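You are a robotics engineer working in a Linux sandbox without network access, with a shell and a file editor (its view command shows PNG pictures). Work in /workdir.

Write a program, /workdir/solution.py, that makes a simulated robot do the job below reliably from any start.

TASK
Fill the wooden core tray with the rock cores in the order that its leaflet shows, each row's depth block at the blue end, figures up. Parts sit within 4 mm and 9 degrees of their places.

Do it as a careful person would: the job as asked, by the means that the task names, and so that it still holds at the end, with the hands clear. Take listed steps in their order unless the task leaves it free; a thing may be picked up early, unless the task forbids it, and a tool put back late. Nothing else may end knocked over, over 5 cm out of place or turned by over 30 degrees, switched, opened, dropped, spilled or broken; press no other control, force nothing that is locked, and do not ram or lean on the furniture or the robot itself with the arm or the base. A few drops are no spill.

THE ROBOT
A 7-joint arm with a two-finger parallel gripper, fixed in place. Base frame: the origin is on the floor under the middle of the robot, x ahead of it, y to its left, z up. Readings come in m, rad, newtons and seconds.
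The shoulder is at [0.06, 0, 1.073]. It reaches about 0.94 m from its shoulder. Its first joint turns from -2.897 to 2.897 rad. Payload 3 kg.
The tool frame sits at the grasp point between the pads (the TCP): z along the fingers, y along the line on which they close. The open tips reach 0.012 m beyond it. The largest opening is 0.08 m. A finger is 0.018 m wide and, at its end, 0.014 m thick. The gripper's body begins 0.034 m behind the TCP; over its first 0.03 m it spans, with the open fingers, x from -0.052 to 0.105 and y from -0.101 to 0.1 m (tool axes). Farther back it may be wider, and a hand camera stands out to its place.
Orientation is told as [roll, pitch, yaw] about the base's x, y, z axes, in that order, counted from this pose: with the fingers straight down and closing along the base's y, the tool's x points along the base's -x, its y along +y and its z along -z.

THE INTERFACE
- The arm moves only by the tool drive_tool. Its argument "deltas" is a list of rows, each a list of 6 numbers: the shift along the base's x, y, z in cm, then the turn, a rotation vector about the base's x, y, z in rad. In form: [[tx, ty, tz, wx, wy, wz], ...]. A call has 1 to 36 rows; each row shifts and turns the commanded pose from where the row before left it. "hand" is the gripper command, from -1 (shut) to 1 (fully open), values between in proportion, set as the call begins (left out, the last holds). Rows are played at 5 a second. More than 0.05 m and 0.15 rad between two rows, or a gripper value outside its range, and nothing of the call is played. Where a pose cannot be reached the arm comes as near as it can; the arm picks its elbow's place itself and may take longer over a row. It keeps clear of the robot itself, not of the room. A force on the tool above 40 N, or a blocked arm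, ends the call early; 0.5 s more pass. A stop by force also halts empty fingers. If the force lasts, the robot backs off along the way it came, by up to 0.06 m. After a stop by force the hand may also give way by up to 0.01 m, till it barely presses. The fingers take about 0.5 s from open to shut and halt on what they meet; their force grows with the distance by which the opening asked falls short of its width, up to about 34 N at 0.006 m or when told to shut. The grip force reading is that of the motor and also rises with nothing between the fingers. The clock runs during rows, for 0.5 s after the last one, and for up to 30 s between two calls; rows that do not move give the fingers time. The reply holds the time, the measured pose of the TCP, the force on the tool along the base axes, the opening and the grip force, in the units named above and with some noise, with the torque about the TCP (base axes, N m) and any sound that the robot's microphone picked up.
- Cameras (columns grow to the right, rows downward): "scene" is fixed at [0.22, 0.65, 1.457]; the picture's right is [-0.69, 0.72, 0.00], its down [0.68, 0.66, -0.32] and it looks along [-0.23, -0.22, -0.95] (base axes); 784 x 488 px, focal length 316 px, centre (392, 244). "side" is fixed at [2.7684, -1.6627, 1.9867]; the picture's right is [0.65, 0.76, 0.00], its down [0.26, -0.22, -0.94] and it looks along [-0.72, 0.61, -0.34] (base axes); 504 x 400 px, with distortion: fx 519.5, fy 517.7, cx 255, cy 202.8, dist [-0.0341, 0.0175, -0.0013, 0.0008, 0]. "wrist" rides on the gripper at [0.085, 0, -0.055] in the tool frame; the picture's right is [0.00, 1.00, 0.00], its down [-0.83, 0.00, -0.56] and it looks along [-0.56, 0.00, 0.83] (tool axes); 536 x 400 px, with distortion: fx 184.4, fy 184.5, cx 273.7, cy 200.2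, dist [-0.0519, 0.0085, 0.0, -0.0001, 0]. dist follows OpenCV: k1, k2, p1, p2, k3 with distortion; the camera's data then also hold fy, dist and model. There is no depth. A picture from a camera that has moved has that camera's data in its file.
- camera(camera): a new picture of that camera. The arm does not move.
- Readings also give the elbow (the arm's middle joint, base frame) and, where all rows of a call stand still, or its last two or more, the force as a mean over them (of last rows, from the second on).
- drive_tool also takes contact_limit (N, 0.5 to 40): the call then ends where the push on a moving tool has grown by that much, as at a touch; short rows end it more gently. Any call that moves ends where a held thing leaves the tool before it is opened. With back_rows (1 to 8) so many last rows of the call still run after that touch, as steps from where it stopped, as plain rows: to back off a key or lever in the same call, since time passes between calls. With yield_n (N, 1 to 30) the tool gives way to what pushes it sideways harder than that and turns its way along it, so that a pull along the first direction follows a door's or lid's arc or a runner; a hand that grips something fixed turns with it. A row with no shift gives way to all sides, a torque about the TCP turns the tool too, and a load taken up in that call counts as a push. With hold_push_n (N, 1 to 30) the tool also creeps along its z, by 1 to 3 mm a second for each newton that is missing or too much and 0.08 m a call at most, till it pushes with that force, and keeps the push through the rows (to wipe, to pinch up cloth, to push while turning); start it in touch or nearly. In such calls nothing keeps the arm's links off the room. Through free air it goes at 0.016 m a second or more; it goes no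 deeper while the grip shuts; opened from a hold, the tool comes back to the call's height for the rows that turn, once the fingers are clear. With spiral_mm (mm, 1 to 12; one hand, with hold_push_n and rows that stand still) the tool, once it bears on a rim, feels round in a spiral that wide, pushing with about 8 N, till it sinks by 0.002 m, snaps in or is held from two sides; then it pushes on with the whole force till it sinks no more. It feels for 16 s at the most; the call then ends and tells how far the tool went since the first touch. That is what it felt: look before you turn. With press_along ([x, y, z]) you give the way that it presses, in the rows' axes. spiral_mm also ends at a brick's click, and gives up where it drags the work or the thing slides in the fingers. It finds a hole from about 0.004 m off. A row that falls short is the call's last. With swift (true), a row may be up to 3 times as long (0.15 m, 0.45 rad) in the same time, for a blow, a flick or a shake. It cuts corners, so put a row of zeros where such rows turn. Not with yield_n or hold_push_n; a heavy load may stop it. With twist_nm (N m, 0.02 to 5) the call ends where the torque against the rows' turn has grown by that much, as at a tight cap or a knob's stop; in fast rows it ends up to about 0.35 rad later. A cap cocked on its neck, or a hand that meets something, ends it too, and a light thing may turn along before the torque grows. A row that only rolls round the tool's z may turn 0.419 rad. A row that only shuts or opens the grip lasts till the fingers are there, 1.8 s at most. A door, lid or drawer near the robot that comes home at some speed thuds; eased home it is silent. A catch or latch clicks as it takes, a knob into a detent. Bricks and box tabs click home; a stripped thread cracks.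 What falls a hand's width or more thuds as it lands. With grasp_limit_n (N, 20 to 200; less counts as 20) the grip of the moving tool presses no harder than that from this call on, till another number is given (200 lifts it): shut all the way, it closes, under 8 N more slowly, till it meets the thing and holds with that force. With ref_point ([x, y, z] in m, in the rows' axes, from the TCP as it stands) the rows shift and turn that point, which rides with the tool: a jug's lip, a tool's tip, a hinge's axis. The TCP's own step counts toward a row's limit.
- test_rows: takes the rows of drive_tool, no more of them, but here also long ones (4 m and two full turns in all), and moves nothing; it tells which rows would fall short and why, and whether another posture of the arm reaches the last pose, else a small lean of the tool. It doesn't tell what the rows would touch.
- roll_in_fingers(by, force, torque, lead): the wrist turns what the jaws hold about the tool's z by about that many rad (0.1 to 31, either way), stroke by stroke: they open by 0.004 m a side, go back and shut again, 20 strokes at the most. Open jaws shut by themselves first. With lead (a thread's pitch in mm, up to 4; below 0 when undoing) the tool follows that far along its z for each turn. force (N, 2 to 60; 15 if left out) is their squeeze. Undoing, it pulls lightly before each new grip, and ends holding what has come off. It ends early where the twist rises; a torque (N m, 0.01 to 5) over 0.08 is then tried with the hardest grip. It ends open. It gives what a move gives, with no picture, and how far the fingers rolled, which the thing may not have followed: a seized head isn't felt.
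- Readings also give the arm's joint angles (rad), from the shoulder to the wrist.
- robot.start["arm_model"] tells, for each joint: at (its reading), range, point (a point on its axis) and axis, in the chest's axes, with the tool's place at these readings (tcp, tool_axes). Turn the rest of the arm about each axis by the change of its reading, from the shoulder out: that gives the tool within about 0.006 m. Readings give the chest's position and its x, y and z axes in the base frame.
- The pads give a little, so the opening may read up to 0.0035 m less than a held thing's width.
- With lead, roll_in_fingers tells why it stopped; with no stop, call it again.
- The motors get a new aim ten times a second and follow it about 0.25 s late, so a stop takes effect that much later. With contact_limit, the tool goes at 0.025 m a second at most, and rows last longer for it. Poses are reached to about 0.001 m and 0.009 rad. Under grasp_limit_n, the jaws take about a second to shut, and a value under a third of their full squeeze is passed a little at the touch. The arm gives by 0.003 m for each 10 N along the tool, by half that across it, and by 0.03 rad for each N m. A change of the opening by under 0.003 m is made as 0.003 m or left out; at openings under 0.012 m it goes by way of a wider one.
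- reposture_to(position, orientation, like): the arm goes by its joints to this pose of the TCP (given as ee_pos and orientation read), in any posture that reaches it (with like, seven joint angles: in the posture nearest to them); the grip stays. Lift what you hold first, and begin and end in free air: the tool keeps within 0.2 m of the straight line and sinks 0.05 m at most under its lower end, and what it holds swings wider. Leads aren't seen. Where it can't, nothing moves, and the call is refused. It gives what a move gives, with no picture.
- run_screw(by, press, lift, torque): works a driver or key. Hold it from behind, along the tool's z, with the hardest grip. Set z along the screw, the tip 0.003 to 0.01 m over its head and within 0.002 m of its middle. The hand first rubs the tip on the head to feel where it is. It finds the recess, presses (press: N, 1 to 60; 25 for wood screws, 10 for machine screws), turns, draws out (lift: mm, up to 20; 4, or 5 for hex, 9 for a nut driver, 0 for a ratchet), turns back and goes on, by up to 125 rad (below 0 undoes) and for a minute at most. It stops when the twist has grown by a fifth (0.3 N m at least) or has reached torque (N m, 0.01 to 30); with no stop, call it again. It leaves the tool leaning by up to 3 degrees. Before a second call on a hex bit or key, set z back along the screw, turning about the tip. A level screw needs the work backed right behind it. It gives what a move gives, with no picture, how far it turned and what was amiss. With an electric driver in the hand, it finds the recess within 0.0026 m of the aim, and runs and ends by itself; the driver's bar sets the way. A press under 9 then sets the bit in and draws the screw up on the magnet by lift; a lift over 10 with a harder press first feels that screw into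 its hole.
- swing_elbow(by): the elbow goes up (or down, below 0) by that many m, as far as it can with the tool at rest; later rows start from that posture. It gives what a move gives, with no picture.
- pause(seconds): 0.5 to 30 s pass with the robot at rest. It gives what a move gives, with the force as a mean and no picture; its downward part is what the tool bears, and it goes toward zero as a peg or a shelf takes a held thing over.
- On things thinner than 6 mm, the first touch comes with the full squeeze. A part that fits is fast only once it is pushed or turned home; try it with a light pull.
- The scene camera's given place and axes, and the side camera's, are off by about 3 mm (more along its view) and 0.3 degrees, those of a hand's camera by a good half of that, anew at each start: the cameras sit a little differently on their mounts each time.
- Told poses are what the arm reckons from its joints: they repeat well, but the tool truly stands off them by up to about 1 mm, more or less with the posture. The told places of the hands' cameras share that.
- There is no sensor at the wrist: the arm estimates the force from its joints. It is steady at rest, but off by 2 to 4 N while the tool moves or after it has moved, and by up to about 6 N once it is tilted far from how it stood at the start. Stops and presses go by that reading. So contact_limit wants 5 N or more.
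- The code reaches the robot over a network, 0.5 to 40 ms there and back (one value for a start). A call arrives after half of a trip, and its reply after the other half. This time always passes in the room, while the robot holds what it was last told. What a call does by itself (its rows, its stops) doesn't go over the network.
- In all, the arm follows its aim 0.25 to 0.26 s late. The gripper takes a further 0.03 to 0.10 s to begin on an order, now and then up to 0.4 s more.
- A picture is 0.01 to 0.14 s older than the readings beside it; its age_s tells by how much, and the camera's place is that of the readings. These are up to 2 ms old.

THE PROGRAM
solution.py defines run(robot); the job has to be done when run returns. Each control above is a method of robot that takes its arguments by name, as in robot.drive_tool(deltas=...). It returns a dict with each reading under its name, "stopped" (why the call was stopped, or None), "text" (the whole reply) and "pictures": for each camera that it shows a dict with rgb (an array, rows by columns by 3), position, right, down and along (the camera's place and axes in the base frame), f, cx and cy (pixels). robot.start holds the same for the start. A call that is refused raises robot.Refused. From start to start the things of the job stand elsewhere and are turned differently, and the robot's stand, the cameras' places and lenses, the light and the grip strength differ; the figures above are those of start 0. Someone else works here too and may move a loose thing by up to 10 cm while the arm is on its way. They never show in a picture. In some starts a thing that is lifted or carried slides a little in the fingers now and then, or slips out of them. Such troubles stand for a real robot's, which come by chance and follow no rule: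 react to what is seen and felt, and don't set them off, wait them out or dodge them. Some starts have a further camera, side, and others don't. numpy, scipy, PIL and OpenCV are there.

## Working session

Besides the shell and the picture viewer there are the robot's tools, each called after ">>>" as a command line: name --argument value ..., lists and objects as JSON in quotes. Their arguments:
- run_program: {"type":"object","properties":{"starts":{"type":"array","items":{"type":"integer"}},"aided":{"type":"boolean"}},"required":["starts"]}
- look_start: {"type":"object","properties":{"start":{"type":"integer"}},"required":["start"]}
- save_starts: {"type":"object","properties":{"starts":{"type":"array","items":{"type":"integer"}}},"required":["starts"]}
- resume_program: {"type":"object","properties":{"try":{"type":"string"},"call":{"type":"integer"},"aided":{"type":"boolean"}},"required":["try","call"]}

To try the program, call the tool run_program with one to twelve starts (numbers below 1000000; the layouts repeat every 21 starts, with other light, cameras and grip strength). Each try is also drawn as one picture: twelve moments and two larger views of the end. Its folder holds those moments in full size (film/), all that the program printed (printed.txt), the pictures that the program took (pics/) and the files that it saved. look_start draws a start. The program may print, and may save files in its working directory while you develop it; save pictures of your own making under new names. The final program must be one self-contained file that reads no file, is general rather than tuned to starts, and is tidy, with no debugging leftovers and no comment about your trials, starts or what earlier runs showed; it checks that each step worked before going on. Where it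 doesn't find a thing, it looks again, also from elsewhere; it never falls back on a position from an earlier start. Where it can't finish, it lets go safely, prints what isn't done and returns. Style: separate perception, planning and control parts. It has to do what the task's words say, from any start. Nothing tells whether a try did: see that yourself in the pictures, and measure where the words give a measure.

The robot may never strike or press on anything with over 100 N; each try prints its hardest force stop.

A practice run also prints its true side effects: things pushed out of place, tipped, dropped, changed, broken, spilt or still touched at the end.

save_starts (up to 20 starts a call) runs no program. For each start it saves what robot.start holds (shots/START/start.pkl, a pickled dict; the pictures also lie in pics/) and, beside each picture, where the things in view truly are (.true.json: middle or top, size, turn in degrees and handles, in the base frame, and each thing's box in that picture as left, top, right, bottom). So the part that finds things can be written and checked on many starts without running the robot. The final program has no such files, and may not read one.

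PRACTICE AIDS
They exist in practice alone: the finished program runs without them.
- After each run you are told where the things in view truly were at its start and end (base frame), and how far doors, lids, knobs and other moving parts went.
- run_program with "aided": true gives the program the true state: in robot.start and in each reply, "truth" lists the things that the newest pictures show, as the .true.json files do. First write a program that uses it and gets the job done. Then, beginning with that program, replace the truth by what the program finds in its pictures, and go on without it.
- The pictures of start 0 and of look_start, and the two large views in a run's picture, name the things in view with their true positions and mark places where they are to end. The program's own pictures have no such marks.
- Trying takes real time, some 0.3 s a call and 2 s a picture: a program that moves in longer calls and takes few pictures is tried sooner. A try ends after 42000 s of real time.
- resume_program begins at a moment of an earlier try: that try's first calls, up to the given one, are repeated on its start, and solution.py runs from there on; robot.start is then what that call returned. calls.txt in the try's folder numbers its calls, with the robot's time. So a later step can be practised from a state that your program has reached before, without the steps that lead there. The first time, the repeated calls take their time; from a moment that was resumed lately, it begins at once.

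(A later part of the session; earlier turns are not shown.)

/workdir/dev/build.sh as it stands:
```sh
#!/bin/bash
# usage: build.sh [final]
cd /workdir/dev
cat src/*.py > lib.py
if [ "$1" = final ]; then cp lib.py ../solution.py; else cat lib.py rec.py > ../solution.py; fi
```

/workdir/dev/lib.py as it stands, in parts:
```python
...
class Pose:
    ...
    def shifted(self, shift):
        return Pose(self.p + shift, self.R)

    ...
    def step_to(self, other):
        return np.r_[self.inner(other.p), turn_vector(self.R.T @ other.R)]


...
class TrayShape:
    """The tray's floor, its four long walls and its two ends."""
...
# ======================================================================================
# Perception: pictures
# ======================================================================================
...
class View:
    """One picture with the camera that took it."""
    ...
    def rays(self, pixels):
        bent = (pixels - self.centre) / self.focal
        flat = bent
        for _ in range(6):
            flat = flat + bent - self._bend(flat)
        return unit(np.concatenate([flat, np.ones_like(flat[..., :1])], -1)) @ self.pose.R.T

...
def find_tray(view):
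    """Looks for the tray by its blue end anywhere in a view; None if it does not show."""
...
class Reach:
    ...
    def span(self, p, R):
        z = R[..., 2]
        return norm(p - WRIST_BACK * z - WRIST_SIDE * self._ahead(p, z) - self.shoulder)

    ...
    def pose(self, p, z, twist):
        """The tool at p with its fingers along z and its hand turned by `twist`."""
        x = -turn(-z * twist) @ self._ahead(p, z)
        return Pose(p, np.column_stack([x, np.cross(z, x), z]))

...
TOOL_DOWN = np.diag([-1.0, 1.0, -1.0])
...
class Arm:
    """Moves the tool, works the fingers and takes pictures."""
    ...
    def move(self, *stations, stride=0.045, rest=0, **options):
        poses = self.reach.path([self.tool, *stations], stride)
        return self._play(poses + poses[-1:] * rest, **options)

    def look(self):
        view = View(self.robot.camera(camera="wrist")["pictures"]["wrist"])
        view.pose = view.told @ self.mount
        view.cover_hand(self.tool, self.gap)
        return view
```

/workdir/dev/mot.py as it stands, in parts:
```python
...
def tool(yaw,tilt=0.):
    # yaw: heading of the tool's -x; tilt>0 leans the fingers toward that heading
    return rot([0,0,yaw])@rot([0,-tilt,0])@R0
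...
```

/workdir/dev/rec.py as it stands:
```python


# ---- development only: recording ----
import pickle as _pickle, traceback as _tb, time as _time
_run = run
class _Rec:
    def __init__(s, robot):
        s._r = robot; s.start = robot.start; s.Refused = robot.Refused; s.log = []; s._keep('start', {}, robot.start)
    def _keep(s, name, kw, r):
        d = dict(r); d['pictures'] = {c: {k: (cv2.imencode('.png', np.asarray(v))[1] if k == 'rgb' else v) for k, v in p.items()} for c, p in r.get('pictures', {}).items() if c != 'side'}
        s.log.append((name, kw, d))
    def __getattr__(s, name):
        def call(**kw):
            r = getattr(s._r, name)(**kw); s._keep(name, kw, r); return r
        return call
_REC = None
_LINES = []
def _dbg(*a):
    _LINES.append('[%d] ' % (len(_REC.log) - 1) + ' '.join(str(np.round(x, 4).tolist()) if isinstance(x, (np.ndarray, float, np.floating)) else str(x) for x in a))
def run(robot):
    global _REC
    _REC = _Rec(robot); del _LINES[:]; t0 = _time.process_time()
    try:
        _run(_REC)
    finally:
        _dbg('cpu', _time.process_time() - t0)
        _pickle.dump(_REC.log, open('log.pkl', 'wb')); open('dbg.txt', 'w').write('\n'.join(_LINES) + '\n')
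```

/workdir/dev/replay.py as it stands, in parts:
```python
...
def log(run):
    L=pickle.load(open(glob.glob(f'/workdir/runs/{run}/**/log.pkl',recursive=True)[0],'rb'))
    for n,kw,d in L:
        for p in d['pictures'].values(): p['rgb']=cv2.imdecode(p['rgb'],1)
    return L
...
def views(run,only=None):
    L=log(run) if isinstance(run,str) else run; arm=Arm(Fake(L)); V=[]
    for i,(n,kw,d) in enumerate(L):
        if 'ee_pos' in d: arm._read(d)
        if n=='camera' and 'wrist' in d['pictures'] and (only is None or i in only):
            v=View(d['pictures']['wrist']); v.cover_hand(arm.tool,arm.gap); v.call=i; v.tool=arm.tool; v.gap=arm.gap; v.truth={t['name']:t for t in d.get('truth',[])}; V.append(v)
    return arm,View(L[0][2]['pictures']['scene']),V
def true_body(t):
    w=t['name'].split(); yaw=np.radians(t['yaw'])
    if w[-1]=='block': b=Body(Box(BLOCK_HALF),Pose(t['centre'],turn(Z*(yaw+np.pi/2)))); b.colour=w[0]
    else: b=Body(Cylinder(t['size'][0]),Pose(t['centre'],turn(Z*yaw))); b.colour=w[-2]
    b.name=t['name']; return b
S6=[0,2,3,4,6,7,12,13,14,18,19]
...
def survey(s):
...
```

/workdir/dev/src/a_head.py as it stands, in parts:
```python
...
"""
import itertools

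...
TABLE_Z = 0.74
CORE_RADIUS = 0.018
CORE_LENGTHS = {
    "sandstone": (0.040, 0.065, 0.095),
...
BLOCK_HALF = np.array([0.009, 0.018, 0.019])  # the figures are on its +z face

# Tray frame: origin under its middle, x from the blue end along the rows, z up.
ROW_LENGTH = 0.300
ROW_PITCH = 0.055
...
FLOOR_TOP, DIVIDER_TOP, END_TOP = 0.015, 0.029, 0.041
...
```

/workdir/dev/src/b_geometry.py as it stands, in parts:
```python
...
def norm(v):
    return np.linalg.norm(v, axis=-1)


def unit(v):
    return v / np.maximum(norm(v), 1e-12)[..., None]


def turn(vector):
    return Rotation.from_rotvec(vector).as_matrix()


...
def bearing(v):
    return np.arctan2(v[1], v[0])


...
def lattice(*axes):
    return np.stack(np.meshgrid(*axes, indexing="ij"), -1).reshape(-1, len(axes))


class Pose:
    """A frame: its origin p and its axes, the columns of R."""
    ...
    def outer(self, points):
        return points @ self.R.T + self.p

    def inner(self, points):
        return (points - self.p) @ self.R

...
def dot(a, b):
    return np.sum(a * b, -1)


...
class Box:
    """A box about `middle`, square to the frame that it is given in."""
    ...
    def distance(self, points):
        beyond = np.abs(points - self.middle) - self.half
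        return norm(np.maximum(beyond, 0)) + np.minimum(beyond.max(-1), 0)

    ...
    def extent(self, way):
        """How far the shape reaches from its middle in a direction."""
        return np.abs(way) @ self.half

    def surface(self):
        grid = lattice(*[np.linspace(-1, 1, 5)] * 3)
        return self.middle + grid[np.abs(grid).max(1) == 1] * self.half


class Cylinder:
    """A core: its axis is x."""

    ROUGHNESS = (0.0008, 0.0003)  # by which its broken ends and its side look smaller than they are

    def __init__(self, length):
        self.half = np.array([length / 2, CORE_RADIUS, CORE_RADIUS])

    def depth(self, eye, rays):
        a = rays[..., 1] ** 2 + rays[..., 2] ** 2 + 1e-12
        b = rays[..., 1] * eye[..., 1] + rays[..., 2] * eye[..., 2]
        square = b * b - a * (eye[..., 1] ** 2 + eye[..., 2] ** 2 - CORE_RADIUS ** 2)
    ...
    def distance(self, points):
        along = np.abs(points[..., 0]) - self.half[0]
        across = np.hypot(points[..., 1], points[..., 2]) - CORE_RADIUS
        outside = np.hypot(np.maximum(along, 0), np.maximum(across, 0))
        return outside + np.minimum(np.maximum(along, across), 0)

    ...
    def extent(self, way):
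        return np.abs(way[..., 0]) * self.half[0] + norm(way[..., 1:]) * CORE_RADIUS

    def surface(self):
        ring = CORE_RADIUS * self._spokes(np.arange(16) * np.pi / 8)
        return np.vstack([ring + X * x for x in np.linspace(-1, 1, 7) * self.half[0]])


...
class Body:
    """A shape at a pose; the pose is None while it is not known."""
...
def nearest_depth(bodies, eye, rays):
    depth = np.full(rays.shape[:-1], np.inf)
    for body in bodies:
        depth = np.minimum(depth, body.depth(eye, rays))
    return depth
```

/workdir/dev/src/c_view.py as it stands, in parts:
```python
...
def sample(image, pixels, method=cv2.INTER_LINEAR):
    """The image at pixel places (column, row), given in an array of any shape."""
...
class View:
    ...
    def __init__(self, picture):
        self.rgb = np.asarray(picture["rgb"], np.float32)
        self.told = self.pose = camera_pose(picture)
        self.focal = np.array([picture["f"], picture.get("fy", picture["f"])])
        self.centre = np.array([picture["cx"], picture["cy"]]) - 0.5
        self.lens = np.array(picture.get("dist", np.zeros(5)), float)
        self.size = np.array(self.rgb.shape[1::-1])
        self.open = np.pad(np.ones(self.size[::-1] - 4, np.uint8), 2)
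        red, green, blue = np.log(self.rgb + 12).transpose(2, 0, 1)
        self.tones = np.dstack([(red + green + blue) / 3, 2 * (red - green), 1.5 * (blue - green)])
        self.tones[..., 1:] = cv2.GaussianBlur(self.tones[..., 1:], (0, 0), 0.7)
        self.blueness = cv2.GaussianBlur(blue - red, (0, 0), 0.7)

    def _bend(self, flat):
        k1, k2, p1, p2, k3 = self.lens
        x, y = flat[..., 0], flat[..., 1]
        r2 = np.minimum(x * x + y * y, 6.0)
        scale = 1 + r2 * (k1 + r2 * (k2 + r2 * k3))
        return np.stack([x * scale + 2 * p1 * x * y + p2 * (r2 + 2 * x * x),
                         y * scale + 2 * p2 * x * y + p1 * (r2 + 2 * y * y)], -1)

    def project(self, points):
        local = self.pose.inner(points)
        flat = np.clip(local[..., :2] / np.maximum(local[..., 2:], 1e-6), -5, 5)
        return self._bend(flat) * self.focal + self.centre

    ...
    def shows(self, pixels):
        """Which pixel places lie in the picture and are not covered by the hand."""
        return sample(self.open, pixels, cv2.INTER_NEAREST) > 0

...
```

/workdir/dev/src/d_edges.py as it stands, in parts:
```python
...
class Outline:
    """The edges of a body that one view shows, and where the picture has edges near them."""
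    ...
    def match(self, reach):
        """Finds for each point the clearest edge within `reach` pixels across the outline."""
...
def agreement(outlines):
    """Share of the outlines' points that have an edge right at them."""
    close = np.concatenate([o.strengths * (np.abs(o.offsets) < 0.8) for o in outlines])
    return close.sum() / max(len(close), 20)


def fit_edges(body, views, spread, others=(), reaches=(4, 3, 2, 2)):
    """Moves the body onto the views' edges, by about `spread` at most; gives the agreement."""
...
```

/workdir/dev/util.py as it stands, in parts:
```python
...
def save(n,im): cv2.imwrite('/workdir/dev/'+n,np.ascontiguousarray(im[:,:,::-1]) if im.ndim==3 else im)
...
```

```bash
cd /workdir/dev && sed -i 's/ROUGHNESS = (0.0008, 0.0003)/ROUGHNESS = (0.0008, 0.0005)/' src/b_geometry.py && python - <<'E'
p='src/a_head.py'; s=open(p).read()
a=s.index('CORE_LENGTHS'); b=s.index('BLOCK_HALF')
s=s[:a]+s[b:]
s+='''
# The leaflet's plan: for each row, from the tray's +y side on, the colour of its depth block and
# then its cores, counted from the blue end.
PLAN = (
    ("red", ("sandstone", 0.095), ("sandstone", 0.040), ("sandstone", 0.065), ("limestone", 0.072)),
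    ("yellow", ("limestone", 0.048), ("limestone", 0.096), ("schist", 0.048), ("schist", 0.080)),
    ("white", ("basalt", 0.068), ("basalt", 0.040), ("granite", 0.040), ("granite", 0.072), ("gneiss", 0.052)),
)

# Lightness, redness and yellowness against the table top (see Palette): mean and spread.
COLOURS = {
    "red": ((-0.70, 0.630, -0.015), (0.50, 0.170, 0.035)),
    "yellow": ((-0.60, 0.135, 0.850), (0.38, 0.032, 0.220)),
    "white": ((-0.10, 0.000, 0.000), (0.30, 0.016, 0.020)),
    "sandstone": ((-0.80, 0.342, 0.373), (0.32, 0.036, 0.058)),
    "limestone": ((-0.20, 0.055, 0.156), (0.30, 0.019, 0.026)),
    "schist": ((-0.68, -0.220, 0.119), (0.32, 0.045, 0.035)),
    "basalt": ((-1.20, -0.048, -0.122), (0.30, 0.024, 0.032)),
    "granite": ((-0.48, 0.281, 0.011), (0.38, 0.032, 0.030)),
    "gneiss": ((-0.54, -0.055, -0.093), (0.25, 0.019, 0.024)),
    "wood": ((-0.52, 0.125, 0.185), (0.30, 0.028, 0.052)),
    "blue": ((-0.70, -0.177, -0.384), (0.32, 0.055, 0.080)),
}
LOOK_ALIKES = {"basalt": "gneiss", "gneiss": "basalt", "red": "granite"}
'''
open(p,'w').write(s)
E
sed -i 's/^def true_body/BLOCK_COLOURS=("red","yellow","white")\ndef true_body/' replay.py
cat >> src/b_geometry.py <<'E'


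class Part(Body):
    """A core or a depth block, and its place in the tray."""

    def __init__(self, material, length=None):
        self.is_core = length is not None
        super().__init__(Cylinder(length) if self.is_core else Box(BLOCK_HALF))
        self.material = material
        self.name = f"{1000 * length:.0f} mm {material} core" if self.is_core else f"{material} depth block"
        self.length = 2 * self.shape.half[0]
        self.place = None

    def points(self):
        return self.pose.outer(self.shape.surface())

    def at(self, pose):
        twin = copy.copy(self)
        twin.pose = pose
        return twin


def planned_parts():
    """All parts in the order of the leaflet's steps, evenly spaced along their rows."""
    rows = [[Part(colour)] + [Part(*core) for core in cores] for colour, *cores in PLAN]
    for row, y in zip(rows, (ROW_PITCH, 0, -ROW_PITCH)):
        gap = (ROW_LENGTH - sum(part.length for part in row)) / (len(row) + 1)
        x = -ROW_LENGTH / 2
        for part in row:
            x += gap + part.length
            part.place = np.array([x - part.length / 2, y, FLOOR_TOP + part.shape.half[2]])
    return [row[0] for row in rows] + [core for row in rows for core in row[1:]]
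E
sed -i 's/^import itertools/import copy\nimport functools\nimport itertools/' src/a_head.py
cat > src/f_parts.py <<'E'


# ======================================================================================
# Perception: cores and depth blocks
# ======================================================================================

RANDOM = np.random.default_rng(0)


class Palette:
    """Tells materials apart by their colour against that of the table top around the tray."""

    def __init__(self, tray, views):
        around = lattice(np.arange(-0.3, 0.3, 0.004), np.arange(-0.2, 0.2, 0.004), [0])
        around = tray.pose.outer(around[tray.shape.distance(around) > 0.02])
        places = [view.project(around) for view in views]
        rgb = np.vstack([sample(view.rgb, at[view.shows(at)]) for view, at in zip(views, places)])
        rgb = rgb[rgb[:, 2] >= np.median(rgb[:, 2])] + 1
        self.tint = np.median(rgb / rgb[:, 1:2], 0)

    def label(self, view):
        """Gives the view, for each material, a picture of how likely each pixel shows it."""
        rgb = cv2.GaussianBlur(view.rgb, (0, 0), 0.8) / self.tint
        light = rgb[..., 1]
        grey = (view.open > 0) & (np.ptp(rgb, axis=-1) < 0.08 * light) & (light > 0.8 * np.median(light))
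        level = np.median(light[grey]) if grey.sum() > 500 else np.percentile(light, 90)
        red, green, blue = np.log(rgb / max(level, 1) + 0.05).transpose(2, 0, 1)
        light = (red + green + blue) / 3
        colour = (light, red - green + 0.055 * light, green - blue + 0.09 * light)  # shade looks warmer
        odds = {}
        for material, (means, spreads) in COLOURS.items():
            square = sum(((value - mean) / spread) ** 2 for value, mean, spread in zip(colour, means, spreads))
            weight = (3 if material in ("white", "wood") else 1) / float(np.prod(spreads))
            odds[material] = weight * (1 + square / 8) ** -5.5
        total = sum(odds.values()) + 0.02
        view.likeness = {material: (odds[material] + 0.7 * odds.get(LOOK_ALIKES.get(material), 0)) / total
                         for material in COLOURS}
        bright = cv2.morphologyEx(light, cv2.MORPH_TOPHAT, np.ones((35, 35)))
        bright = cv2.morphologyEx(bright * view.likeness["white"], cv2.MORPH_CLOSE, np.ones((7, 7)))
        view.hints = dict(view.likeness, white=np.clip((bright - 0.06) / 0.12, 0, 1))
        return view


def resemblance(shape, material, view, p, R, blur):
    """For poses p, R: how well edges and colour in a view fit the shape, and the view's weight."""
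    eye = np.einsum("nji,nj->ni", R, view.pose.p - p)
    points, runs, faces = shape.edges(eye, 0.007 + shape.half.max() / 20)
    world = p[:, None] + points @ R.transpose(0, 2, 1)
    pixels, middle = view.project(world), view.project(p)[:, None]
    along = view.project(world + 1e-3 * runs @ R.transpose(0, 2, 1)) - pixels
    outward = unit(along)[..., ::-1] * (1, -1)
    outward *= np.sign(dot(outward, pixels - middle))[..., None]
    lengths = norm(along) * (faces > 0)
    seen = lengths * view.shows(pixels)

    def mean(values, weights):
        return dot(values, weights) / (weights.sum(1) + 1e-9)

    slant = sample(view.slant(blur), pixels)
    edge = slant[..., 0] * (outward[..., 0] ** 2 - outward[..., 1] ** 2) + slant[..., 1] * 2 * outward.prod(-1)
    step = outward * (1.5 + 0.001 * view.focal[0] / norm(eye))[:, None, None]
    deep, inside, outside = sample(view.likeness[material], np.array([(pixels + middle) / 2, pixels - step, pixels + step]))
    colour = mean(0.4 * deep + 0.6 * inside - 0.5 * outside, seen * (faces == 1))
    share = seen.sum(1) / (lengths.sum(1) + 1e-9)
    return share * (mean(edge, seen) + colour), share


def search_pose(shape, material, views, p, R, shift, swing):
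    """Breeds the poses p, R towards the one at which the views best show the shape."""
    count = 160
    for scale in np.geomspace(1, 0.08, 11):
        p[:, 2] = np.maximum(p[:, 2], TABLE_Z + shape.extent(R[:, 2]))
        fits, shares = np.sum([resemblance(shape, material, view, p, R, 2.5 if scale > 0.3 else 1.0)
                               for view in views], 0)
        scores = fits / (shares + 0.3)
        best = np.argsort(-scores)[:max(4, int(30 * scale))]
        found = Pose(p[best[0]], R[best[0]])
        parents = np.resize(best, count)
        noise = RANDOM.normal(size=(count, 6)) * scale * (np.arange(count) >= len(best))[:, None]
        p, R = p[parents] + noise[:, :3] * shift, turn(noise[:, 3:] * swing) @ R[parents]
    return found


def likely_spots(material, views, known, count):
    """Places on the table where the views agree on a patch of the material that no known body explains."""
    cell = 0.005
    eyes = np.array([view.pose.p for view in views])
    xs, ys = [np.arange(eyes[:, k].min() - 0.35, eyes[:, k].max() + 0.35, cell) for k in (0, 1)]
    grid = lattice(xs, ys, [TABLE_Z + (0.036 if material == "white" else 0.026)]).reshape(len(xs), len(ys), 3)
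    votes, weights = np.zeros((2, len(xs), len(ys)))
    for view in views:
        near = norm(grid - view.pose.p) < 0.5
        sights = grid[near] - view.pose.p
        pixels = view.project(grid[near])
        weight = view.shows(pixels) * (0.3 * sights[:, 2] / dot(sights, sights)) ** 2
        hint = sample(view.hints[material], pixels) * (weight > 0)
        weight[hint > 0.1] *= np.isinf(nearest_depth(known, view.pose.p, sights[hint > 0.1]))
        votes[near] += weight * hint
        weights[near] += weight
    share = (votes / (weights + 0.15)) ** 2
    patch = ndimage.gaussian_filter(share, 1.5) - ndimage.gaussian_filter(share, 7)
    peaks = (patch == ndimage.maximum_filter(patch, 9)) & (patch > 0.04)
    return grid[peaks][np.argsort(-patch[peaks])[:count]]


def views_of(point, views, count=4):
    """The views that show a point best: from near, from above and clear of the hand."""
    around = point + lattice([-0.02, 0, 0.02], [-0.02, 0, 0.02], [0])
    worth = np.array([view.shows(view.project(around)).mean() ** 2 * (view.pose.p - point)[2]
                      / norm(view.pose.p - point) ** 2.5 for view in views])
    return [views[k] for k in np.argsort(-worth)[:count] if worth[k] > 0.25 * worth.max()]


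def guess_pose(part, spot, views):
    """The pose near a spot, lying or standing, at which the part best fits the views."""
    count = 600
    rests = [0 * X] * 4 + [Y * np.pi / 2] + ([] if part.is_core else [Y * np.pi / 2])
    R = turn(RANDOM.uniform(0, np.pi, (count, 1)) * Z) @ turn(np.resize(rests, (count, 3)))
    p = spot + RANDOM.normal(size=(count, 3)) * (0.012, 0.012, 0)
    p[:, 2] = TABLE_Z + part.shape.extent(R[:, 2]) + np.abs(RANDOM.normal(0, 0.010, count))
    return search_pose(part.shape, part.material, views, p, R, (0.005, 0.005, 0.003), (0.08, 0.08, 0.25))


def evidence(part, views, others):
    """Shares of the part's outline and of its face that the views show as they should be."""
    colours = []
    inside = part.pose.outer(0.7 * part.shape.surface())
    for view in views:
        pixels = view.project(inside)
        free = view.shows(pixels) & (nearest_depth(others, view.pose.p, inside - view.pose.p) > 1)
        colours.extend(sample(view.likeness[part.material], pixels)[free])
    edges = agreement([Outline(view, part, others).match(2) for view in views])
    return edges, np.sum(colours) / max(len(colours), 20)
E
python - <<'E'
p='/workdir/dev/src/c_view.py'; s=open(p).read()
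s=s.replace('''        self.blueness = cv2.GaussianBlur(blue - red, (0, 0), 0.7)
''','''        self.blueness = cv2.GaussianBlur(blue - red, (0, 0), 0.7)
        self.likeness, self.hints, self._slants = {}, {}, {}

    def slant(self, blur):
        """Cosine and sine of twice the direction across each edge, fading over `blur` pixels."""
        if blur not in self._slants:
            dx, dy = [cv2.Sobel(self.tones, -1, k, 1 - k, scale=0.25) for k in (1, 0)]
            slant = np.dstack([dot(dx, dx) - dot(dy, dy), 2 * dot(dx, dy)])
            slant *= (self.open / (cv2.dilate(norm(slant), np.ones((3, 3))) + 0.004))[..., None]
            self._slants[blur] = cv2.GaussianBlur(slant, (0, 0), blur) * (0.4 + blur)
        return self._slants[blur]
''')
open(p,'w').write(s)
E
./build.sh; cat > t2.py <<'E'
from replay import *
import sys,time
for s in [int(a) for a in sys.argv[1:]] or S6:
    arm,sc,V,tray,B=survey(s); t0=time.time()
    pal=Palette(tray,V[:5])
    for v in V: pal.label(v)
    parts=planned_parts(); print('start',s,time.time()-t0)
    for m in dict.fromkeys(p.material for p in parts):
        ps=[p for p in parts if p.material==m]
        for spot in likely_spots(m,V,[],len(ps)*2+2):
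            vs=views_of(spot,V); o=[]
            tb=min(B,key=lambda b:norm(b.pose.p-spot))
            for p in ps:
                c=p.at(guess_pose(p,spot,vs)); fit_edges(c,vs,np.array([.003,.003,.003,.1*(not p.is_core),.1,.1]),[tray],reaches=(3,2))
                e=evidence(c,vs,[tray]); ok=tb.colour==m and abs(tb.shape.half[0]-p.shape.half[0])<.001
                o.append('%d: %.2f %.2f%s'%(p.length*1000,*e,' *%.1f'%(1000*norm(c.pose.p-tb.pose.p)) if ok else ''))
            print('  ',m,tray.pose.inner(spot)[:2].round(2),len(vs),tb.name if norm(tb.pose.p-spot)<.05 else '-',' | '.join(o))
    print(time.time()-t0)
E
python t2.py 13 7
```

```text
start 13 0.5023646354675293
   red [ 0.07 -0.14] 4 red depth block 18: 0.64 0.94 *1.6
   red [0.29 0.04] 3 short granite core 18: 0.57 0.71
   red [-0.42 -0.05] 2 long granite core 18: 0.71 0.71
   red [0.04 0.26] 4 - 18: 0.45 0.29
   yellow [-0.01 -0.13] 4 yellow depth block 18: 0.71 0.82 *1.7
   yellow [0.12 0.27] 3 - 18: 0.62 0.11
   white [ 0.06 -0.1 ] 3 - 18: 0.46 0.98
   white [ 0.14 -0.14] 4 white depth block 18: 0.78 0.72 *1.7
   white [-0.02  0.21] 4 - 18: 0.39 0.98
   white [-0.15  0.22] 4 - 18: 0.44 0.90
   sandstone [ 0.33 -0.19] 2 short sandstone core 95: 0.57 0.47 | 40: 0.66 1.00 *2.5 | 65: 0.53 0.71
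   sandstone [-0.28  0.14] 4 medium sandstone core 95: 0.56 0.83 | 40: 0.76 1.00 | 65: 0.87 1.00 *1.6
   sandstone [-0.39  0.02] 2 long sandstone core 95: 0.96 1.00 *1.0 | 40: 0.77 1.00 | 65: 0.67 1.00
   sandstone [0.15 0.3 ] 3 - 95: 0.68 0.42 | 40: 0.58 0.52 | 65: 0.65 0.48
   sandstone [0.04 0.34] 3 - 95: 0.58 0.22 | 40: 0.45 0.32 | 65: 0.45 0.34
   limestone [-0.31 -0.13] 2 short limestone core 72: 0.61 0.83 | 48: 0.89 0.91 *0.9 | 96: 0.28 0.68
   limestone [0.36 0.  ] 3 long limestone core 72: 0.73 0.94 | 48: 0.69 0.90 | 96: 0.83 0.94 *2.2
   limestone [-0.29  0.06] 4 medium limestone core 72: 0.89 0.89 *1.5 | 48: 0.70 0.90 | 96: 0.58 0.82
   limestone [ 0.42 -0.02] 1 long limestone core 72: 0.58 0.98 | 48: 0.48 0.98 | 96: 0.75 0.98 *6.5
   limestone [-0.13  0.28] 4 - 72: 0.62 0.39 | 48: 0.51 0.51 | 96: 0.75 0.38
   limestone [-0.07  0.29] 4 - 72: 0.53 0.31 | 48: 0.50 0.23 | 96: 0.76 0.37
   limestone [-0.44 -0.25] 1 - 72: 0.22 0.88 | 48: 0.32 0.88 *186.2 | 96: 0.03 0.89
   limestone [-0.13  0.25] 3 - 72: 0.57 0.46 | 48: 0.51 0.58 | 96: 0.75 0.40
   schist [ 0.18 -0.14] 4 long schist core 48: 0.62 1.00 | 80: 0.85 1.00 *1.3
   schist [-0.4   0.09] 2 short schist core 48: 0.91 1.00 *1.7 | 80: 0.63 0.95
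   schist [ 0.21 -0.17] 3 long schist core 48: 0.54 1.00 | 80: 0.84 1.00 *1.2
   schist [0.06 0.28] 4 - 48: 0.83 0.35 | 80: 0.60 0.26
   schist [0.19 0.27] 3 - 48: 0.66 0.36 | 80: 0.60 0.21
   basalt [-0.15 -0.18] 2 short basalt core 68: 0.57 0.92 | 40: 0.84 0.91 *2.2
   basalt [0.29 0.11] 4 long basalt core 68: 0.92 0.91 *1.6 | 40: 0.59 0.91
   basalt [-0.39  0.15] 2 gneiss core 68: 0.59 0.72 | 40: 0.69 0.74
   basalt [0.13 0.24] 4 - 68: 0.64 0.15 *223.8 | 40: 0.63 0.18
   basalt [ 0.04 -0.28] 3 - 68: 0.39 0.97 | 40: 0.44 0.94
   basalt [ 0.09 -0.25] 3 - 68: 0.43 0.72 | 40: 0.42 0.76
   granite [0.29 0.04] 3 short granite core 40: 0.85 0.98 *1.3 | 72: 0.69 0.68
   granite [-0.42 -0.05] 2 long granite core 40: 0.70 0.98 | 72: 0.81 0.98 *0.9
   granite [0.04 0.26] 4 - 40: 0.58 0.21 | 72: 0.55 0.25
   granite [0.18 0.23] 2 - 40: 0.75 0.23 | 72: 0.65 0.27
   granite [-0.1   0.27] 4 - 40: 0.63 0.18 | 72: 0.64 0.20
   granite [ 0.08 -0.14] 4 red depth block 40: 0.38 0.15 | 72: 0.56 0.10
   gneiss [-0.4   0.16] 2 gneiss core 52: 0.97 0.96 *1.1
   gneiss [0.33 0.1 ] 4 long basalt core 52: 0.65 0.79
   gneiss [-0.16 -0.21] 1 short basalt core 52: 0.54 0.78
   gneiss [ 0.03 -0.26] 4 - 52: 0.52 0.77
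13.365269422531128
start 7 0.5351760387420654
   red [-0.04 -0.17] 4 red depth block 18: 0.77 0.98 *1.3
   red [0.3 0. ] 3 short granite core 18: 0.70 0.70
   red [0.11 0.22] 4 - 18: 0.49 0.26
   red [-0.38 -0.17] 1 long granite core 18: 0.68 0.71
   yellow [-0.19 -0.22] 2 yellow depth block 18: 0.74 0.99 *1.1
   yellow [0.05 0.24] 4 - 18: 0.63 0.10
   white [ 0.32 -0.13] 2 - 18: 0.30 1.00
   white [0.03 0.2 ] 4 - 18: 0.61 0.85
   white [-0.17 -0.14] 4 white depth block 18: 0.86 1.00 *1.6
   white [-0.1   0.17] 4 - 18: 0.54 0.95
   sandstone [ 0.32 -0.19] 2 short sandstone core 95: 0.04 0.54 | 40: 0.89 1.00 *1.8 | 65: 0.53 0.66
   sandstone [-0.37 -0.1 ] 2 long sandstone core 95: 0.95 1.00 *1.3 | 40: 0.65 1.00 | 65: 0.66 1.00
   sandstone [-0.3   0.16] 3 medium sandstone core 95: 0.54 0.75 | 40: 0.62 1.00 | 65: 0.89 1.00 *2.2
   sandstone [-0.43 -0.1 ] 2 long sandstone core 95: 0.95 1.00 *1.4 | 40: 0.59 1.00 | 65: 0.62 1.00
   sandstone [0.08 0.28] 4 - 95: 0.61 0.36 | 40: 0.52 0.42 | 65: 0.54 0.38
   sandstone [-0.06  0.27] 4 - 95: 0.48 0.42 | 40: 0.45 0.33 | 65: 0.56 0.47 *301.9
   limestone [-0.26 -0.03] 3 medium limestone core 72: 0.92 0.93 *1.4 | 48: 0.48 0.92 | 96: 0.65 0.91
   limestone [-0.31 -0.04] 4 medium limestone core 72: 0.91 0.90 *1.0 | 48: 0.43 0.88 | 96: 0.68 0.82
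   limestone [ 0.38 -0.02] 2 long limestone core 72: 0.67 0.98 | 48: 0.67 0.97 | 96: 0.94 0.98 *3.3
   limestone [ 0.44 -0.03] 1 long limestone core 72: 0.47 0.98 | 48: 0.52 0.98 | 96: 0.70 0.98 *2.5
   limestone [-0.32 -0.23] 1 short limestone core 72: 0.56 0.72 | 48: 0.40 0.58 *3.7 | 96: 0.27 0.51
   limestone [-0.2   0.21] 4 - 72: 0.51 0.39 | 48: 0.52 0.50 | 96: 0.42 0.39
   limestone [-0.14  0.22] 4 - 72: 0.51 0.32 | 48: 0.47 0.28 | 96: 0.64 0.38
   limestone [0.08 0.24] 4 - 72: 0.64 0.25 | 48: 0.56 0.29 | 96: 0.63 0.23
   schist [ 0.16 -0.17] 4 long schist core 48: 0.59 1.00 | 80: 0.92 1.00 *1.2
   schist [-0.44  0.  ] 2 short schist core 48: 0.90 1.00 *1.3 | 80: 0.55 0.98
   schist [0.12 0.25] 4 - 48: 0.58 0.39 | 80: 0.51 0.22
   schist [-0.01  0.24] 4 - 48: 0.64 0.34 | 80: 0.57 0.24
   basalt [-0.29 -0.1 ] 3 short basalt core 68: 0.68 0.65 | 40: 0.95 0.91 *1.9
   basalt [0.29 0.08] 4 long basalt core 68: 0.88 0.91 *0.8 | 40: 0.70 0.93
   basalt [0.33 0.07] 3 long basalt core 68: 0.95 0.91 *1.0 | 40: 0.63 0.90
   basalt [-0.01 -0.25] 2 - 68: 0.52 0.99 | 40: 0.69 0.99
   basalt [0.07 0.21] 4 - 68: 0.77 0.23 *285.9 | 40: 0.43 0.23
   basalt [-0.36  0.21] 3 gneiss core 68: 0.64 0.74 | 40: 0.70 0.74
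   granite [0.3 0. ] 3 short granite core 40: 0.89 0.98 *1.0 | 72: 0.73 0.70
   granite [0.11 0.22] 4 - 40: 0.50 0.39 | 72: 0.63 0.28
   granite [-0.38 -0.17] 1 long granite core 40: 0.42 0.94 | 72: 0.79 0.93 *2.0
   granite [-0.42 -0.17] 1 long granite core 40: 0.47 0.94 | 72: 0.60 0.94 *6.5
   granite [-0.03  0.22] 4 - 40: 0.63 0.16 | 72: 0.76 0.21
   granite [-0.16  0.2 ] 4 - 40: 0.48 0.19 | 72: 0.58 0.20
   gneiss [-0.29 -0.1 ] 3 short basalt core 52: 0.82 0.69
   gneiss [0.32 0.07] 3 long basalt core 52: 0.66 0.79
   gneiss [-0.37  0.23] 3 gneiss core 52: 0.96 0.95 *0.9
   gneiss [-0.01 -0.25] 2 - 52: 0.53 0.69
14.813518524169922
```

```bash
cd /workdir/dev && python - <<'E'
p='src/f_parts.py'; s=open(p).read()
s=s.replace('''def search_pose(shape, material, views, p, R, shift, swing):''','''def search_pose(shape, material, views, p, R, shift, swing, blurs=(2.5,) * 5 + (1.0,) * 6):''')
s=s.replace('''    for scale in np.geomspace(1, 0.08, 11):''','''    for scale, blur in zip(np.geomspace(1, 0.08, len(blurs)), blurs):''')
s=s.replace('''np.sum([resemblance(shape, material, view, p, R, 2.5 if scale > 0.3 else 1.0)
                               for view in views], 0)''','''np.sum([resemblance(shape, material, view, p, R, blur) for view in views], 0)''')
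s+='''

def find_leaflet(tray, views):
    """The leaflet, which leans on its stand behind the tray; None if the views do not show it."""
    count, shape = 1500, Box(LEAFLET_HALF)
    R = tray.pose.R @ turn(RANDOM.uniform(-0.45, 0.45, (count, 1)) * Z) @ turn(X * LEAFLET_SLOPE)
    p = tray.pose.outer(RANDOM.uniform((-0.25, 0.19, 0), (0.25, 0.38, 0), (count, 3)))
    p[:, 2] += shape.extent(R[:, 2]) + 0.003
    pose = search_pose(shape, "white", views, p, R, (0.015, 0.015, 0), (0, 0, 0.06), (5.0,) * 7 + (2.0,) * 7)
    leaflet = Body(shape, pose)
    leaflet.a = fit_edges(leaflet, views, np.array([0.005] * 3 + [0.02] * 3), [tray])
    return leaflet
'''
open(p,'w').write(s)
p='src/a_head.py'; s=open(p).read()
s=s.replace('''
# Tray frame''','''LEAFLET_HALF = np.array([0.210, 0.1485, 0.0005])  # printed on its +z face
LEAFLET_SLOPE = np.radians(60)

# Tray frame''')
open(p,'w').write(s)
E
./build.sh; cat > t3.py <<'E'
from replay import *
import sys,time
ims=[]
for s in [int(a) for a in sys.argv[1:]] or S6:
    arm,sc,V,tray,B=survey(s)
    pal=Palette(tray,V[:5])
    for v in V: pal.label(v)
    t0=time.time()
    for k in range(2):
        l=find_leaflet(tray,V); print(s,tray.pose.inner(l.pose.p).round(3),np.degrees(bearing(tray.pose.R.T@l.pose.R[:,0])).round(1),round(l.a,2),round(time.time()-t0,1))
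    v=V[6]; im=v.rgb.astype(np.uint8).copy()
    for p in Outline(v,l).pixels: cv2.circle(im,tuple(p.round().astype(int).tolist()),1,(255,0,255),-1)
    ims.append(im[::2,::2])
util.save('t.png',util.grid(ims,4))
E
python t3.py
```

```text
0 [0.032 0.27  0.135] -6.8 0.95 2.6
0 [0.032 0.27  0.135] -6.8 0.96 4.6
2 [0.055 0.223 0.134] -0.0 0.99 2.4
2 [0.055 0.223 0.134] -0.0 0.99 4.4
3 [-0.05   0.232  0.134] -8.2 0.92 2.1
3 [-0.05   0.232  0.134] -8.2 0.92 4.0
4 [-0.015  0.279  0.135] -4.4 0.91 2.5
4 [-0.015  0.279  0.135] -4.4 0.91 4.4
6 [-0.086  0.276  0.134] -5.8 0.94 2.3
6 [-0.086  0.276  0.134] -5.8 0.94 4.2
7 [-0.042  0.259  0.135] 6.3 0.98 2.3
7 [-0.042  0.259  0.135] 6.3 0.98 4.2
12 [-0.058  0.228  0.133] -4.7 0.97 2.1
12 [-0.058  0.228  0.133] -4.7 0.97 3.9
13 [0.031 0.303 0.134] -1.9 0.96 2.1
13 [0.031 0.303 0.134] -1.9 0.96 3.8
14 [0.021 0.258 0.134] 5.6 0.92 2.0
14 [0.021 0.258 0.134] 5.6 0.92 3.8
18 [0.089 0.247 0.134] 17.3 0.97 2.2
18 [0.089 0.247 0.134] 17.3 0.97 4.1
19 [-0.138  0.274  0.134] -9.3 0.91 2.1
19 [-0.138  0.274  0.134] -9.3 0.91 3.9
```

```bash
cd /workdir/dev
cat > probe.py <<'E'
def run(robot):
    arm=Arm(robot); R=arm.reach
    scene=View(robot.start['pictures']['scene'])
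    tray=Body(TrayShape(),find_tray(scene)); fit_edges(tray,[scene],np.array([.01,.01,0,0,0,.05]),reaches=(2,2))
    V=[]
    def view(x,y,h,yaw,lean):
        Rm=tray.pose.R@turn(Z*yaw)@turn(-Y*lean)@TOOL_DOWN
        p=tray.pose.outer(np.array([x,y,h]))-Rm@arm.camera.p
        while R.span(p,Rm)>.68: p=p-R.outward(p)*.01
        ok=arm.move(Pose(p,Rm),rest=1); V.append(arm.look())
    h=np.pi/2
    view(0,-.03,.28,h,-.3); view(-.14,0,.2,.25,0); view(.14,0,.2,2*h,0); view(0,-.05,.22,h,.4)
    pal=Palette(tray,V)
    for v in V: pal.label(v)
    l=find_leaflet(tray,V); _dbg(l.pose.p,l.pose.R,l.a)
    for d,dx,lean in ((.11,0,.6),(.095,0,.7),(.095,.02,.7),(.095,-.02,.7),(.085,0.01,.9)):
        Rm=turn(Z*(bearing(l.pose.R[:,0])+h))@turn(-Y*lean)@TOOL_DOWN
        p=l.pose.outer(np.array([.135+dx,-.085,d]))-Rm@arm.camera.p
        _dbg(l.pose.inner(p),arm.move(Pose(p,Rm),stride=.02,rest=1)); arm.look()
    view(0,-.05,.22,h,0)
    t=arm.tool
    for k in range(6):
        goal=t.shifted(np.array([.05*np.cos(k*2),.05*np.sin(k*2),-.03*(k%2)]))
        for j in range(4):
            arm.move(goal,rest=1); _dbg(j,(arm.tool.p-goal.p)*1000,goal.step_to(arm.tool)[3:])
E
cat lib.py probe.py rec.py > ../solution.py
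```

```text
(no output)
```

>>> run_program --starts '[2]' --aided true

```text
start 2: the program ran to its end; ended at 53 s after 44 calls; force stops 0; side effects: none; picture: runs/007_start2/film.png
truly, at the start (base frame, m): red depth block middle [0.317, 0.24, 0.759], turned 164.0 degrees; long sandstone core middle [-0.017, 0.707, 0.766], turned -44.0 degrees; short sandstone core middle [0.498, 0.04, 0.758], turned -170.0 degrees; medium sandstone core middle [0.3, 0.743, 0.758], turned -19.0 degrees; medium limestone core middle [0.11, 0.681, 0.766], turned -44.0 degrees; yellow depth block middle [0.163, 0.422, 0.759], turned 67.0 degrees; short limestone core middle [0.115, 0.513, 0.758], turned -60.0 degrees; long limestone core middle [0.649, 0.196, 0.766], turned -22.0 degrees; short schist core middle [0.031, 0.757, 0.766], turned -44.0 degrees; long schist core middle [0.37, 0.156, 0.758], turned -65.0 degrees; white depth block middle [0.345, 0.285, 0.759], turned -152.0 degrees; long basalt core middle [0.573, 0.301, 0.766], turned -22.0 degrees; short basalt core middle [0.061, 0.631, 0.766], turned -44.0 degrees; short granite core middle [0.546, 0.236, 0.766], turned -22.0 degrees; long granite core middle [-0.066, 0.657, 0.766], turned -44.0 degrees; gneiss core middle [0.135, 0.832, 0.762], turned -166.0 degrees
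truly, at the end (base frame, m): long sandstone core middle [-0.017, 0.707, 0.766], turned -44.0 degrees; short sandstone core middle [0.498, 0.04, 0.758], turned -170.0 degrees; medium sandstone core middle [0.3, 0.743, 0.758], turned -19.0 degrees; medium limestone core middle [0.11, 0.681, 0.766], turned -44.0 degrees; yellow depth block middle [0.163, 0.422, 0.759], turned 67.0 degrees; short limestone core middle [0.115, 0.513, 0.758], turned -60.0 degrees; short schist core middle [0.031, 0.757, 0.766], turned -44.0 degrees; white depth block middle [0.345, 0.285, 0.759], turned -152.0 degrees; long basalt core middle [0.573, 0.301, 0.766], turned -22.0 degrees; short basalt core middle [0.061, 0.631, 0.766], turned -44.0 degrees; long granite core middle [-0.066, 0.657, 0.766], turned -44.0 degrees; gneiss core middle [0.135, 0.832, 0.762], turned -166.0 degrees; wooden core tray middle [0.343, 0.484, 0.76], turned -45.0 degrees; core tray leaflet middle [0.558, 0.622, 0.873], turned -44.0 degrees; long ribbed board middle [0.046, 0.694, 0.746], turned -44.0 degrees; short ribbed board middle [0.597, 0.216, 0.746], turned -22.0 degrees
```

```bash
cd /workdir/dev && cat $(find ../runs/007_start2 -name dbg.txt); cat > t1.py <<'E'
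from replay import *
arm,sc,V=views('007_start2')
util.save('t.png',util.grid([v.rgb.astype(np.uint8)[::-1,::-1] for v in V[3:9]],3))
E
python t1.py
```

```text
[8] [0.5431, 0.6018, 0.8722] [[0.7153, 0.3703, -0.5927], [-0.6985, 0.3521, -0.623], [-0.0219, 0.8596, 0.5105]] 0.7293000221252441
[9] [0.1359, -0.0317, 0.0239] True
[11] [0.1357, -0.0234, 0.0147] True
[13] [0.1557, -0.0234, 0.0147] True
[15] [0.1157, -0.0234, 0.0147] True
[17] [0.1452, -0.0086, 0.0185] True
[21] 0 [0.4, 0.4, -0.8] [0.0, 0.002, 0.0]
[22] 1 [0.3, 0.3, 0.4] [0.0, 0.0, 0.0]
[23] 2 [-0.3, -0.5, 0.2] [0.0, 0.0, 0.0]
[24] 3 [0.1, 0.1, -0.9] [0.0, 0.0, 0.0]
[25] 0 [0.1073, 0.3351, 0.6] [0.0, 0.0, 0.0]
[26] 1 [-0.0927, -0.1649, 0.2] [0.0, 0.0, 0.0]
[27] 2 [-0.0927, -0.1649, 0.1] [0.0, 0.0, 0.0]
[28] 3 [-0.0927, -0.0649, 0.2] [0.0, 0.0, 0.0]
[29] 0 [0.0822, -0.0599, -0.6] [0.0, 0.0, 0.0]
[30] 1 [0.1822, 0.0401, 0.5] [0.0, 0.0, 0.0]
[31] 2 [0.3822, -0.1599, -0.8] [0.0, 0.0, 0.0]
[32] 3 [-0.6178, 0.4401, 0.5] [0.0, 0.0, 0.0]
[33] 0 [0.2915, -0.4292, -0.2] [0.006, -0.005, -0.002]
[34] 1 [-0.1085, -0.1292, 0.0] [-0.003, -0.001, -0.002]
[35] 2 [-0.1085, -0.1292, 0.1] [-0.003, -0.001, -0.002]
[36] 3 [0.5915, 0.7708, -0.1] [0.001, 0.006, -0.002]
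[37] 0 [-0.725, -0.0679, -0.4] [-0.001, -0.001, 0.009]
[38] 1 [0.075, -0.3679, 0.8] [0.002, -0.003, -0.005]
[39] 2 [0.175, -0.2679, -0.3] [0.006, 0.004, 0.004]
[40] 3 [0.175, 0.6321, -0.3] [-0.005, -0.001, -0.005]
[41] 0 [0.0536, -0.1989, 0.4] [-0.006, -0.001, 0.003]
[42] 1 [-0.7464, 0.3011, 0.2] [0.006, 0.004, 0.0]
[43] 2 [0.1536, -0.1989, 0.2] [0.002, -0.005, -0.0]
[44] 3 [0.2536, -0.2989, -0.9] [-0.005, -0.002, -0.0]
[44] cpu 1.7714
```

View /workdir/dev/t.png

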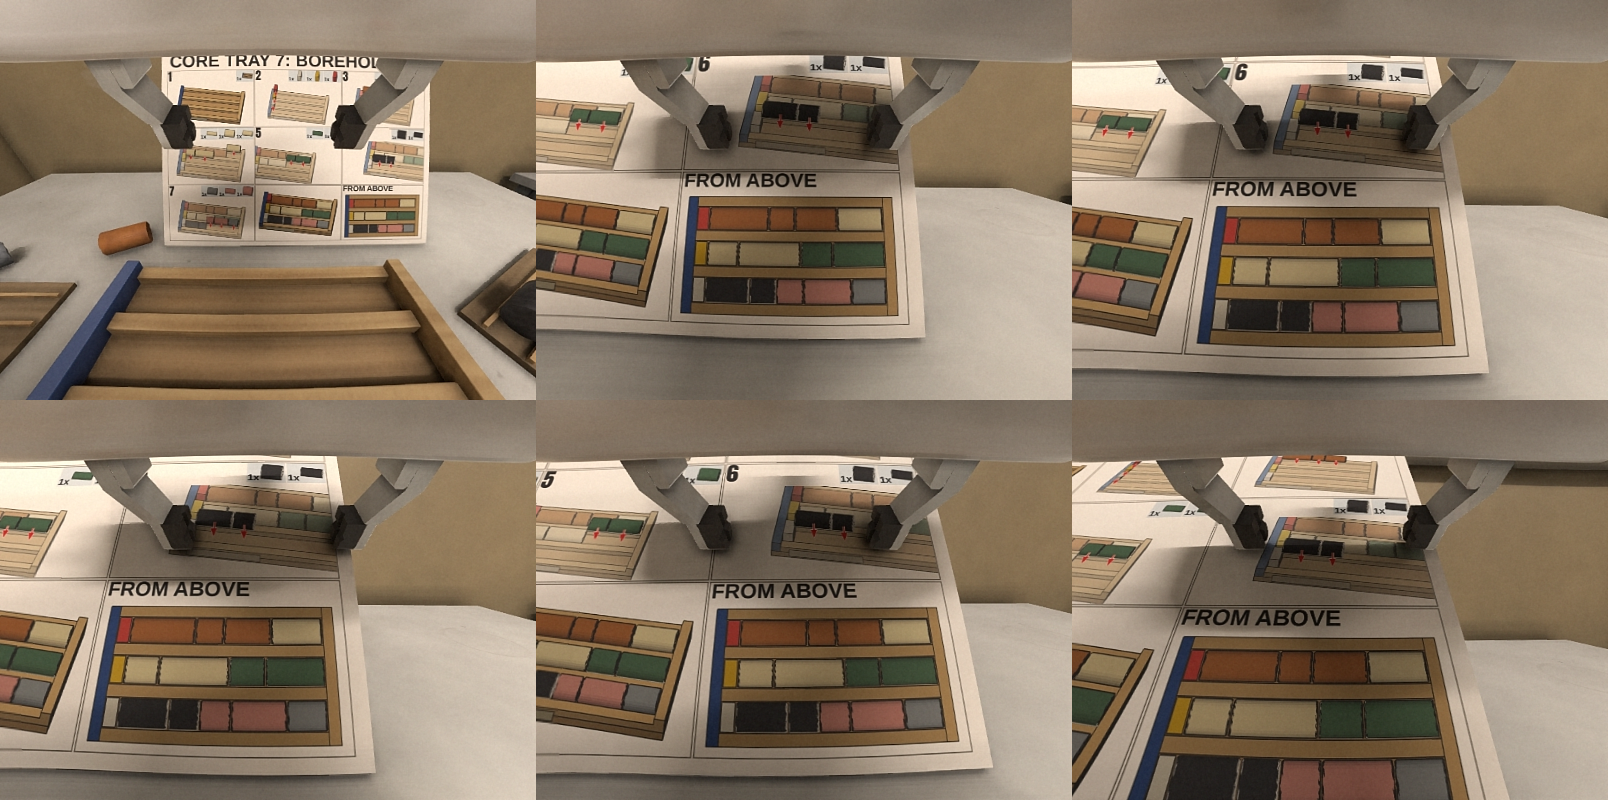

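```bash
cd /workdir/dev && cat > t1.py <<'E'
from replay import *
arm,sc,V=views('007_start2')
C={5:[(1217,207),(1440,206),(1455,346),(1197,344)],6:[(112,606),(332,607),(343,746),(87,741)],7:[(717,608),(937,607),(958,741),(705,746)]}
ims=[]
for k,c in C.items():
    v=V[k]; c=np.array(c,float); c=np.array([535,399])-c%[536,400]
    l=v.rays(c)@v.pose.R; H=cv2.getPerspectiveTransform(np.float32([[-165,90],[165,90],[165,-90],[-165,-90]]),np.float32(l[:,:2]/l[:,2:]))
    g=lattice(np.arange(100,-100,-.25),np.arange(-175,175,.25))[:,::-1]
    q=cv2.perspectiveTransform(g[None].copy(),H)[0]; px=v.project(v.pose.outer(np.c_[q,np.ones(len(q))]))
    im=sample(v.rgb,px,cv2.INTER_CUBIC).reshape(800,1400,3)
    if ims:
        _,W=cv2.findTransformECC(ims[0].mean(2),im.mean(2),np.eye(3,dtype=np.float32),cv2.MOTION_HOMOGRAPHY); im=cv2.warpPerspective(im,W,(1400,800),flags=cv2.INTER_CUBIC|cv2.WARP_INVERSE_MAP)
    ims.append(im)
im=np.mean(ims,0); from scipy.signal import find_peaks
for y in (82,55,27,0,-55):
    r=int((100-y)*4); h=50 if y%55==0 else 14; pr=np.log(im[r-h:r+h].mean((0,2))+5); pk,_=find_peaks(-pr,prominence=.08); print(y,pk/4-175)
im=np.clip(im*1.5,0,255).astype(np.uint8)
for p in planned_parts():
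    for e in (-1,1):
        x=int(round((p.place[0]+e*p.length/2)*4000+700)); r=int(400-p.place[1]*4000); cv2.line(im,(x,r+50),(x,r+95),(0,255,255),1)
util.save('t.png',im)
E
python t1.py
```

```text
82 [-164.75 -151.     53.    147.    161.75]
55 [-164.75 -149.5  -128.    -34.25  -31.25    7.      9.75   75.25  145.
  162.25]
27 [-165.   -150.5    13.25  147.5   162.5 ]
0 [-164.75 -149.25 -128.25  -80.25   17.     20.5    65.25   68.5   145.5
  163.  ]
-55 [-164.5  -149.25 -129.25  -64.5   -58.25  -22.5   -17.     22.     24.25
   95.    146.5   163.5 ]
```

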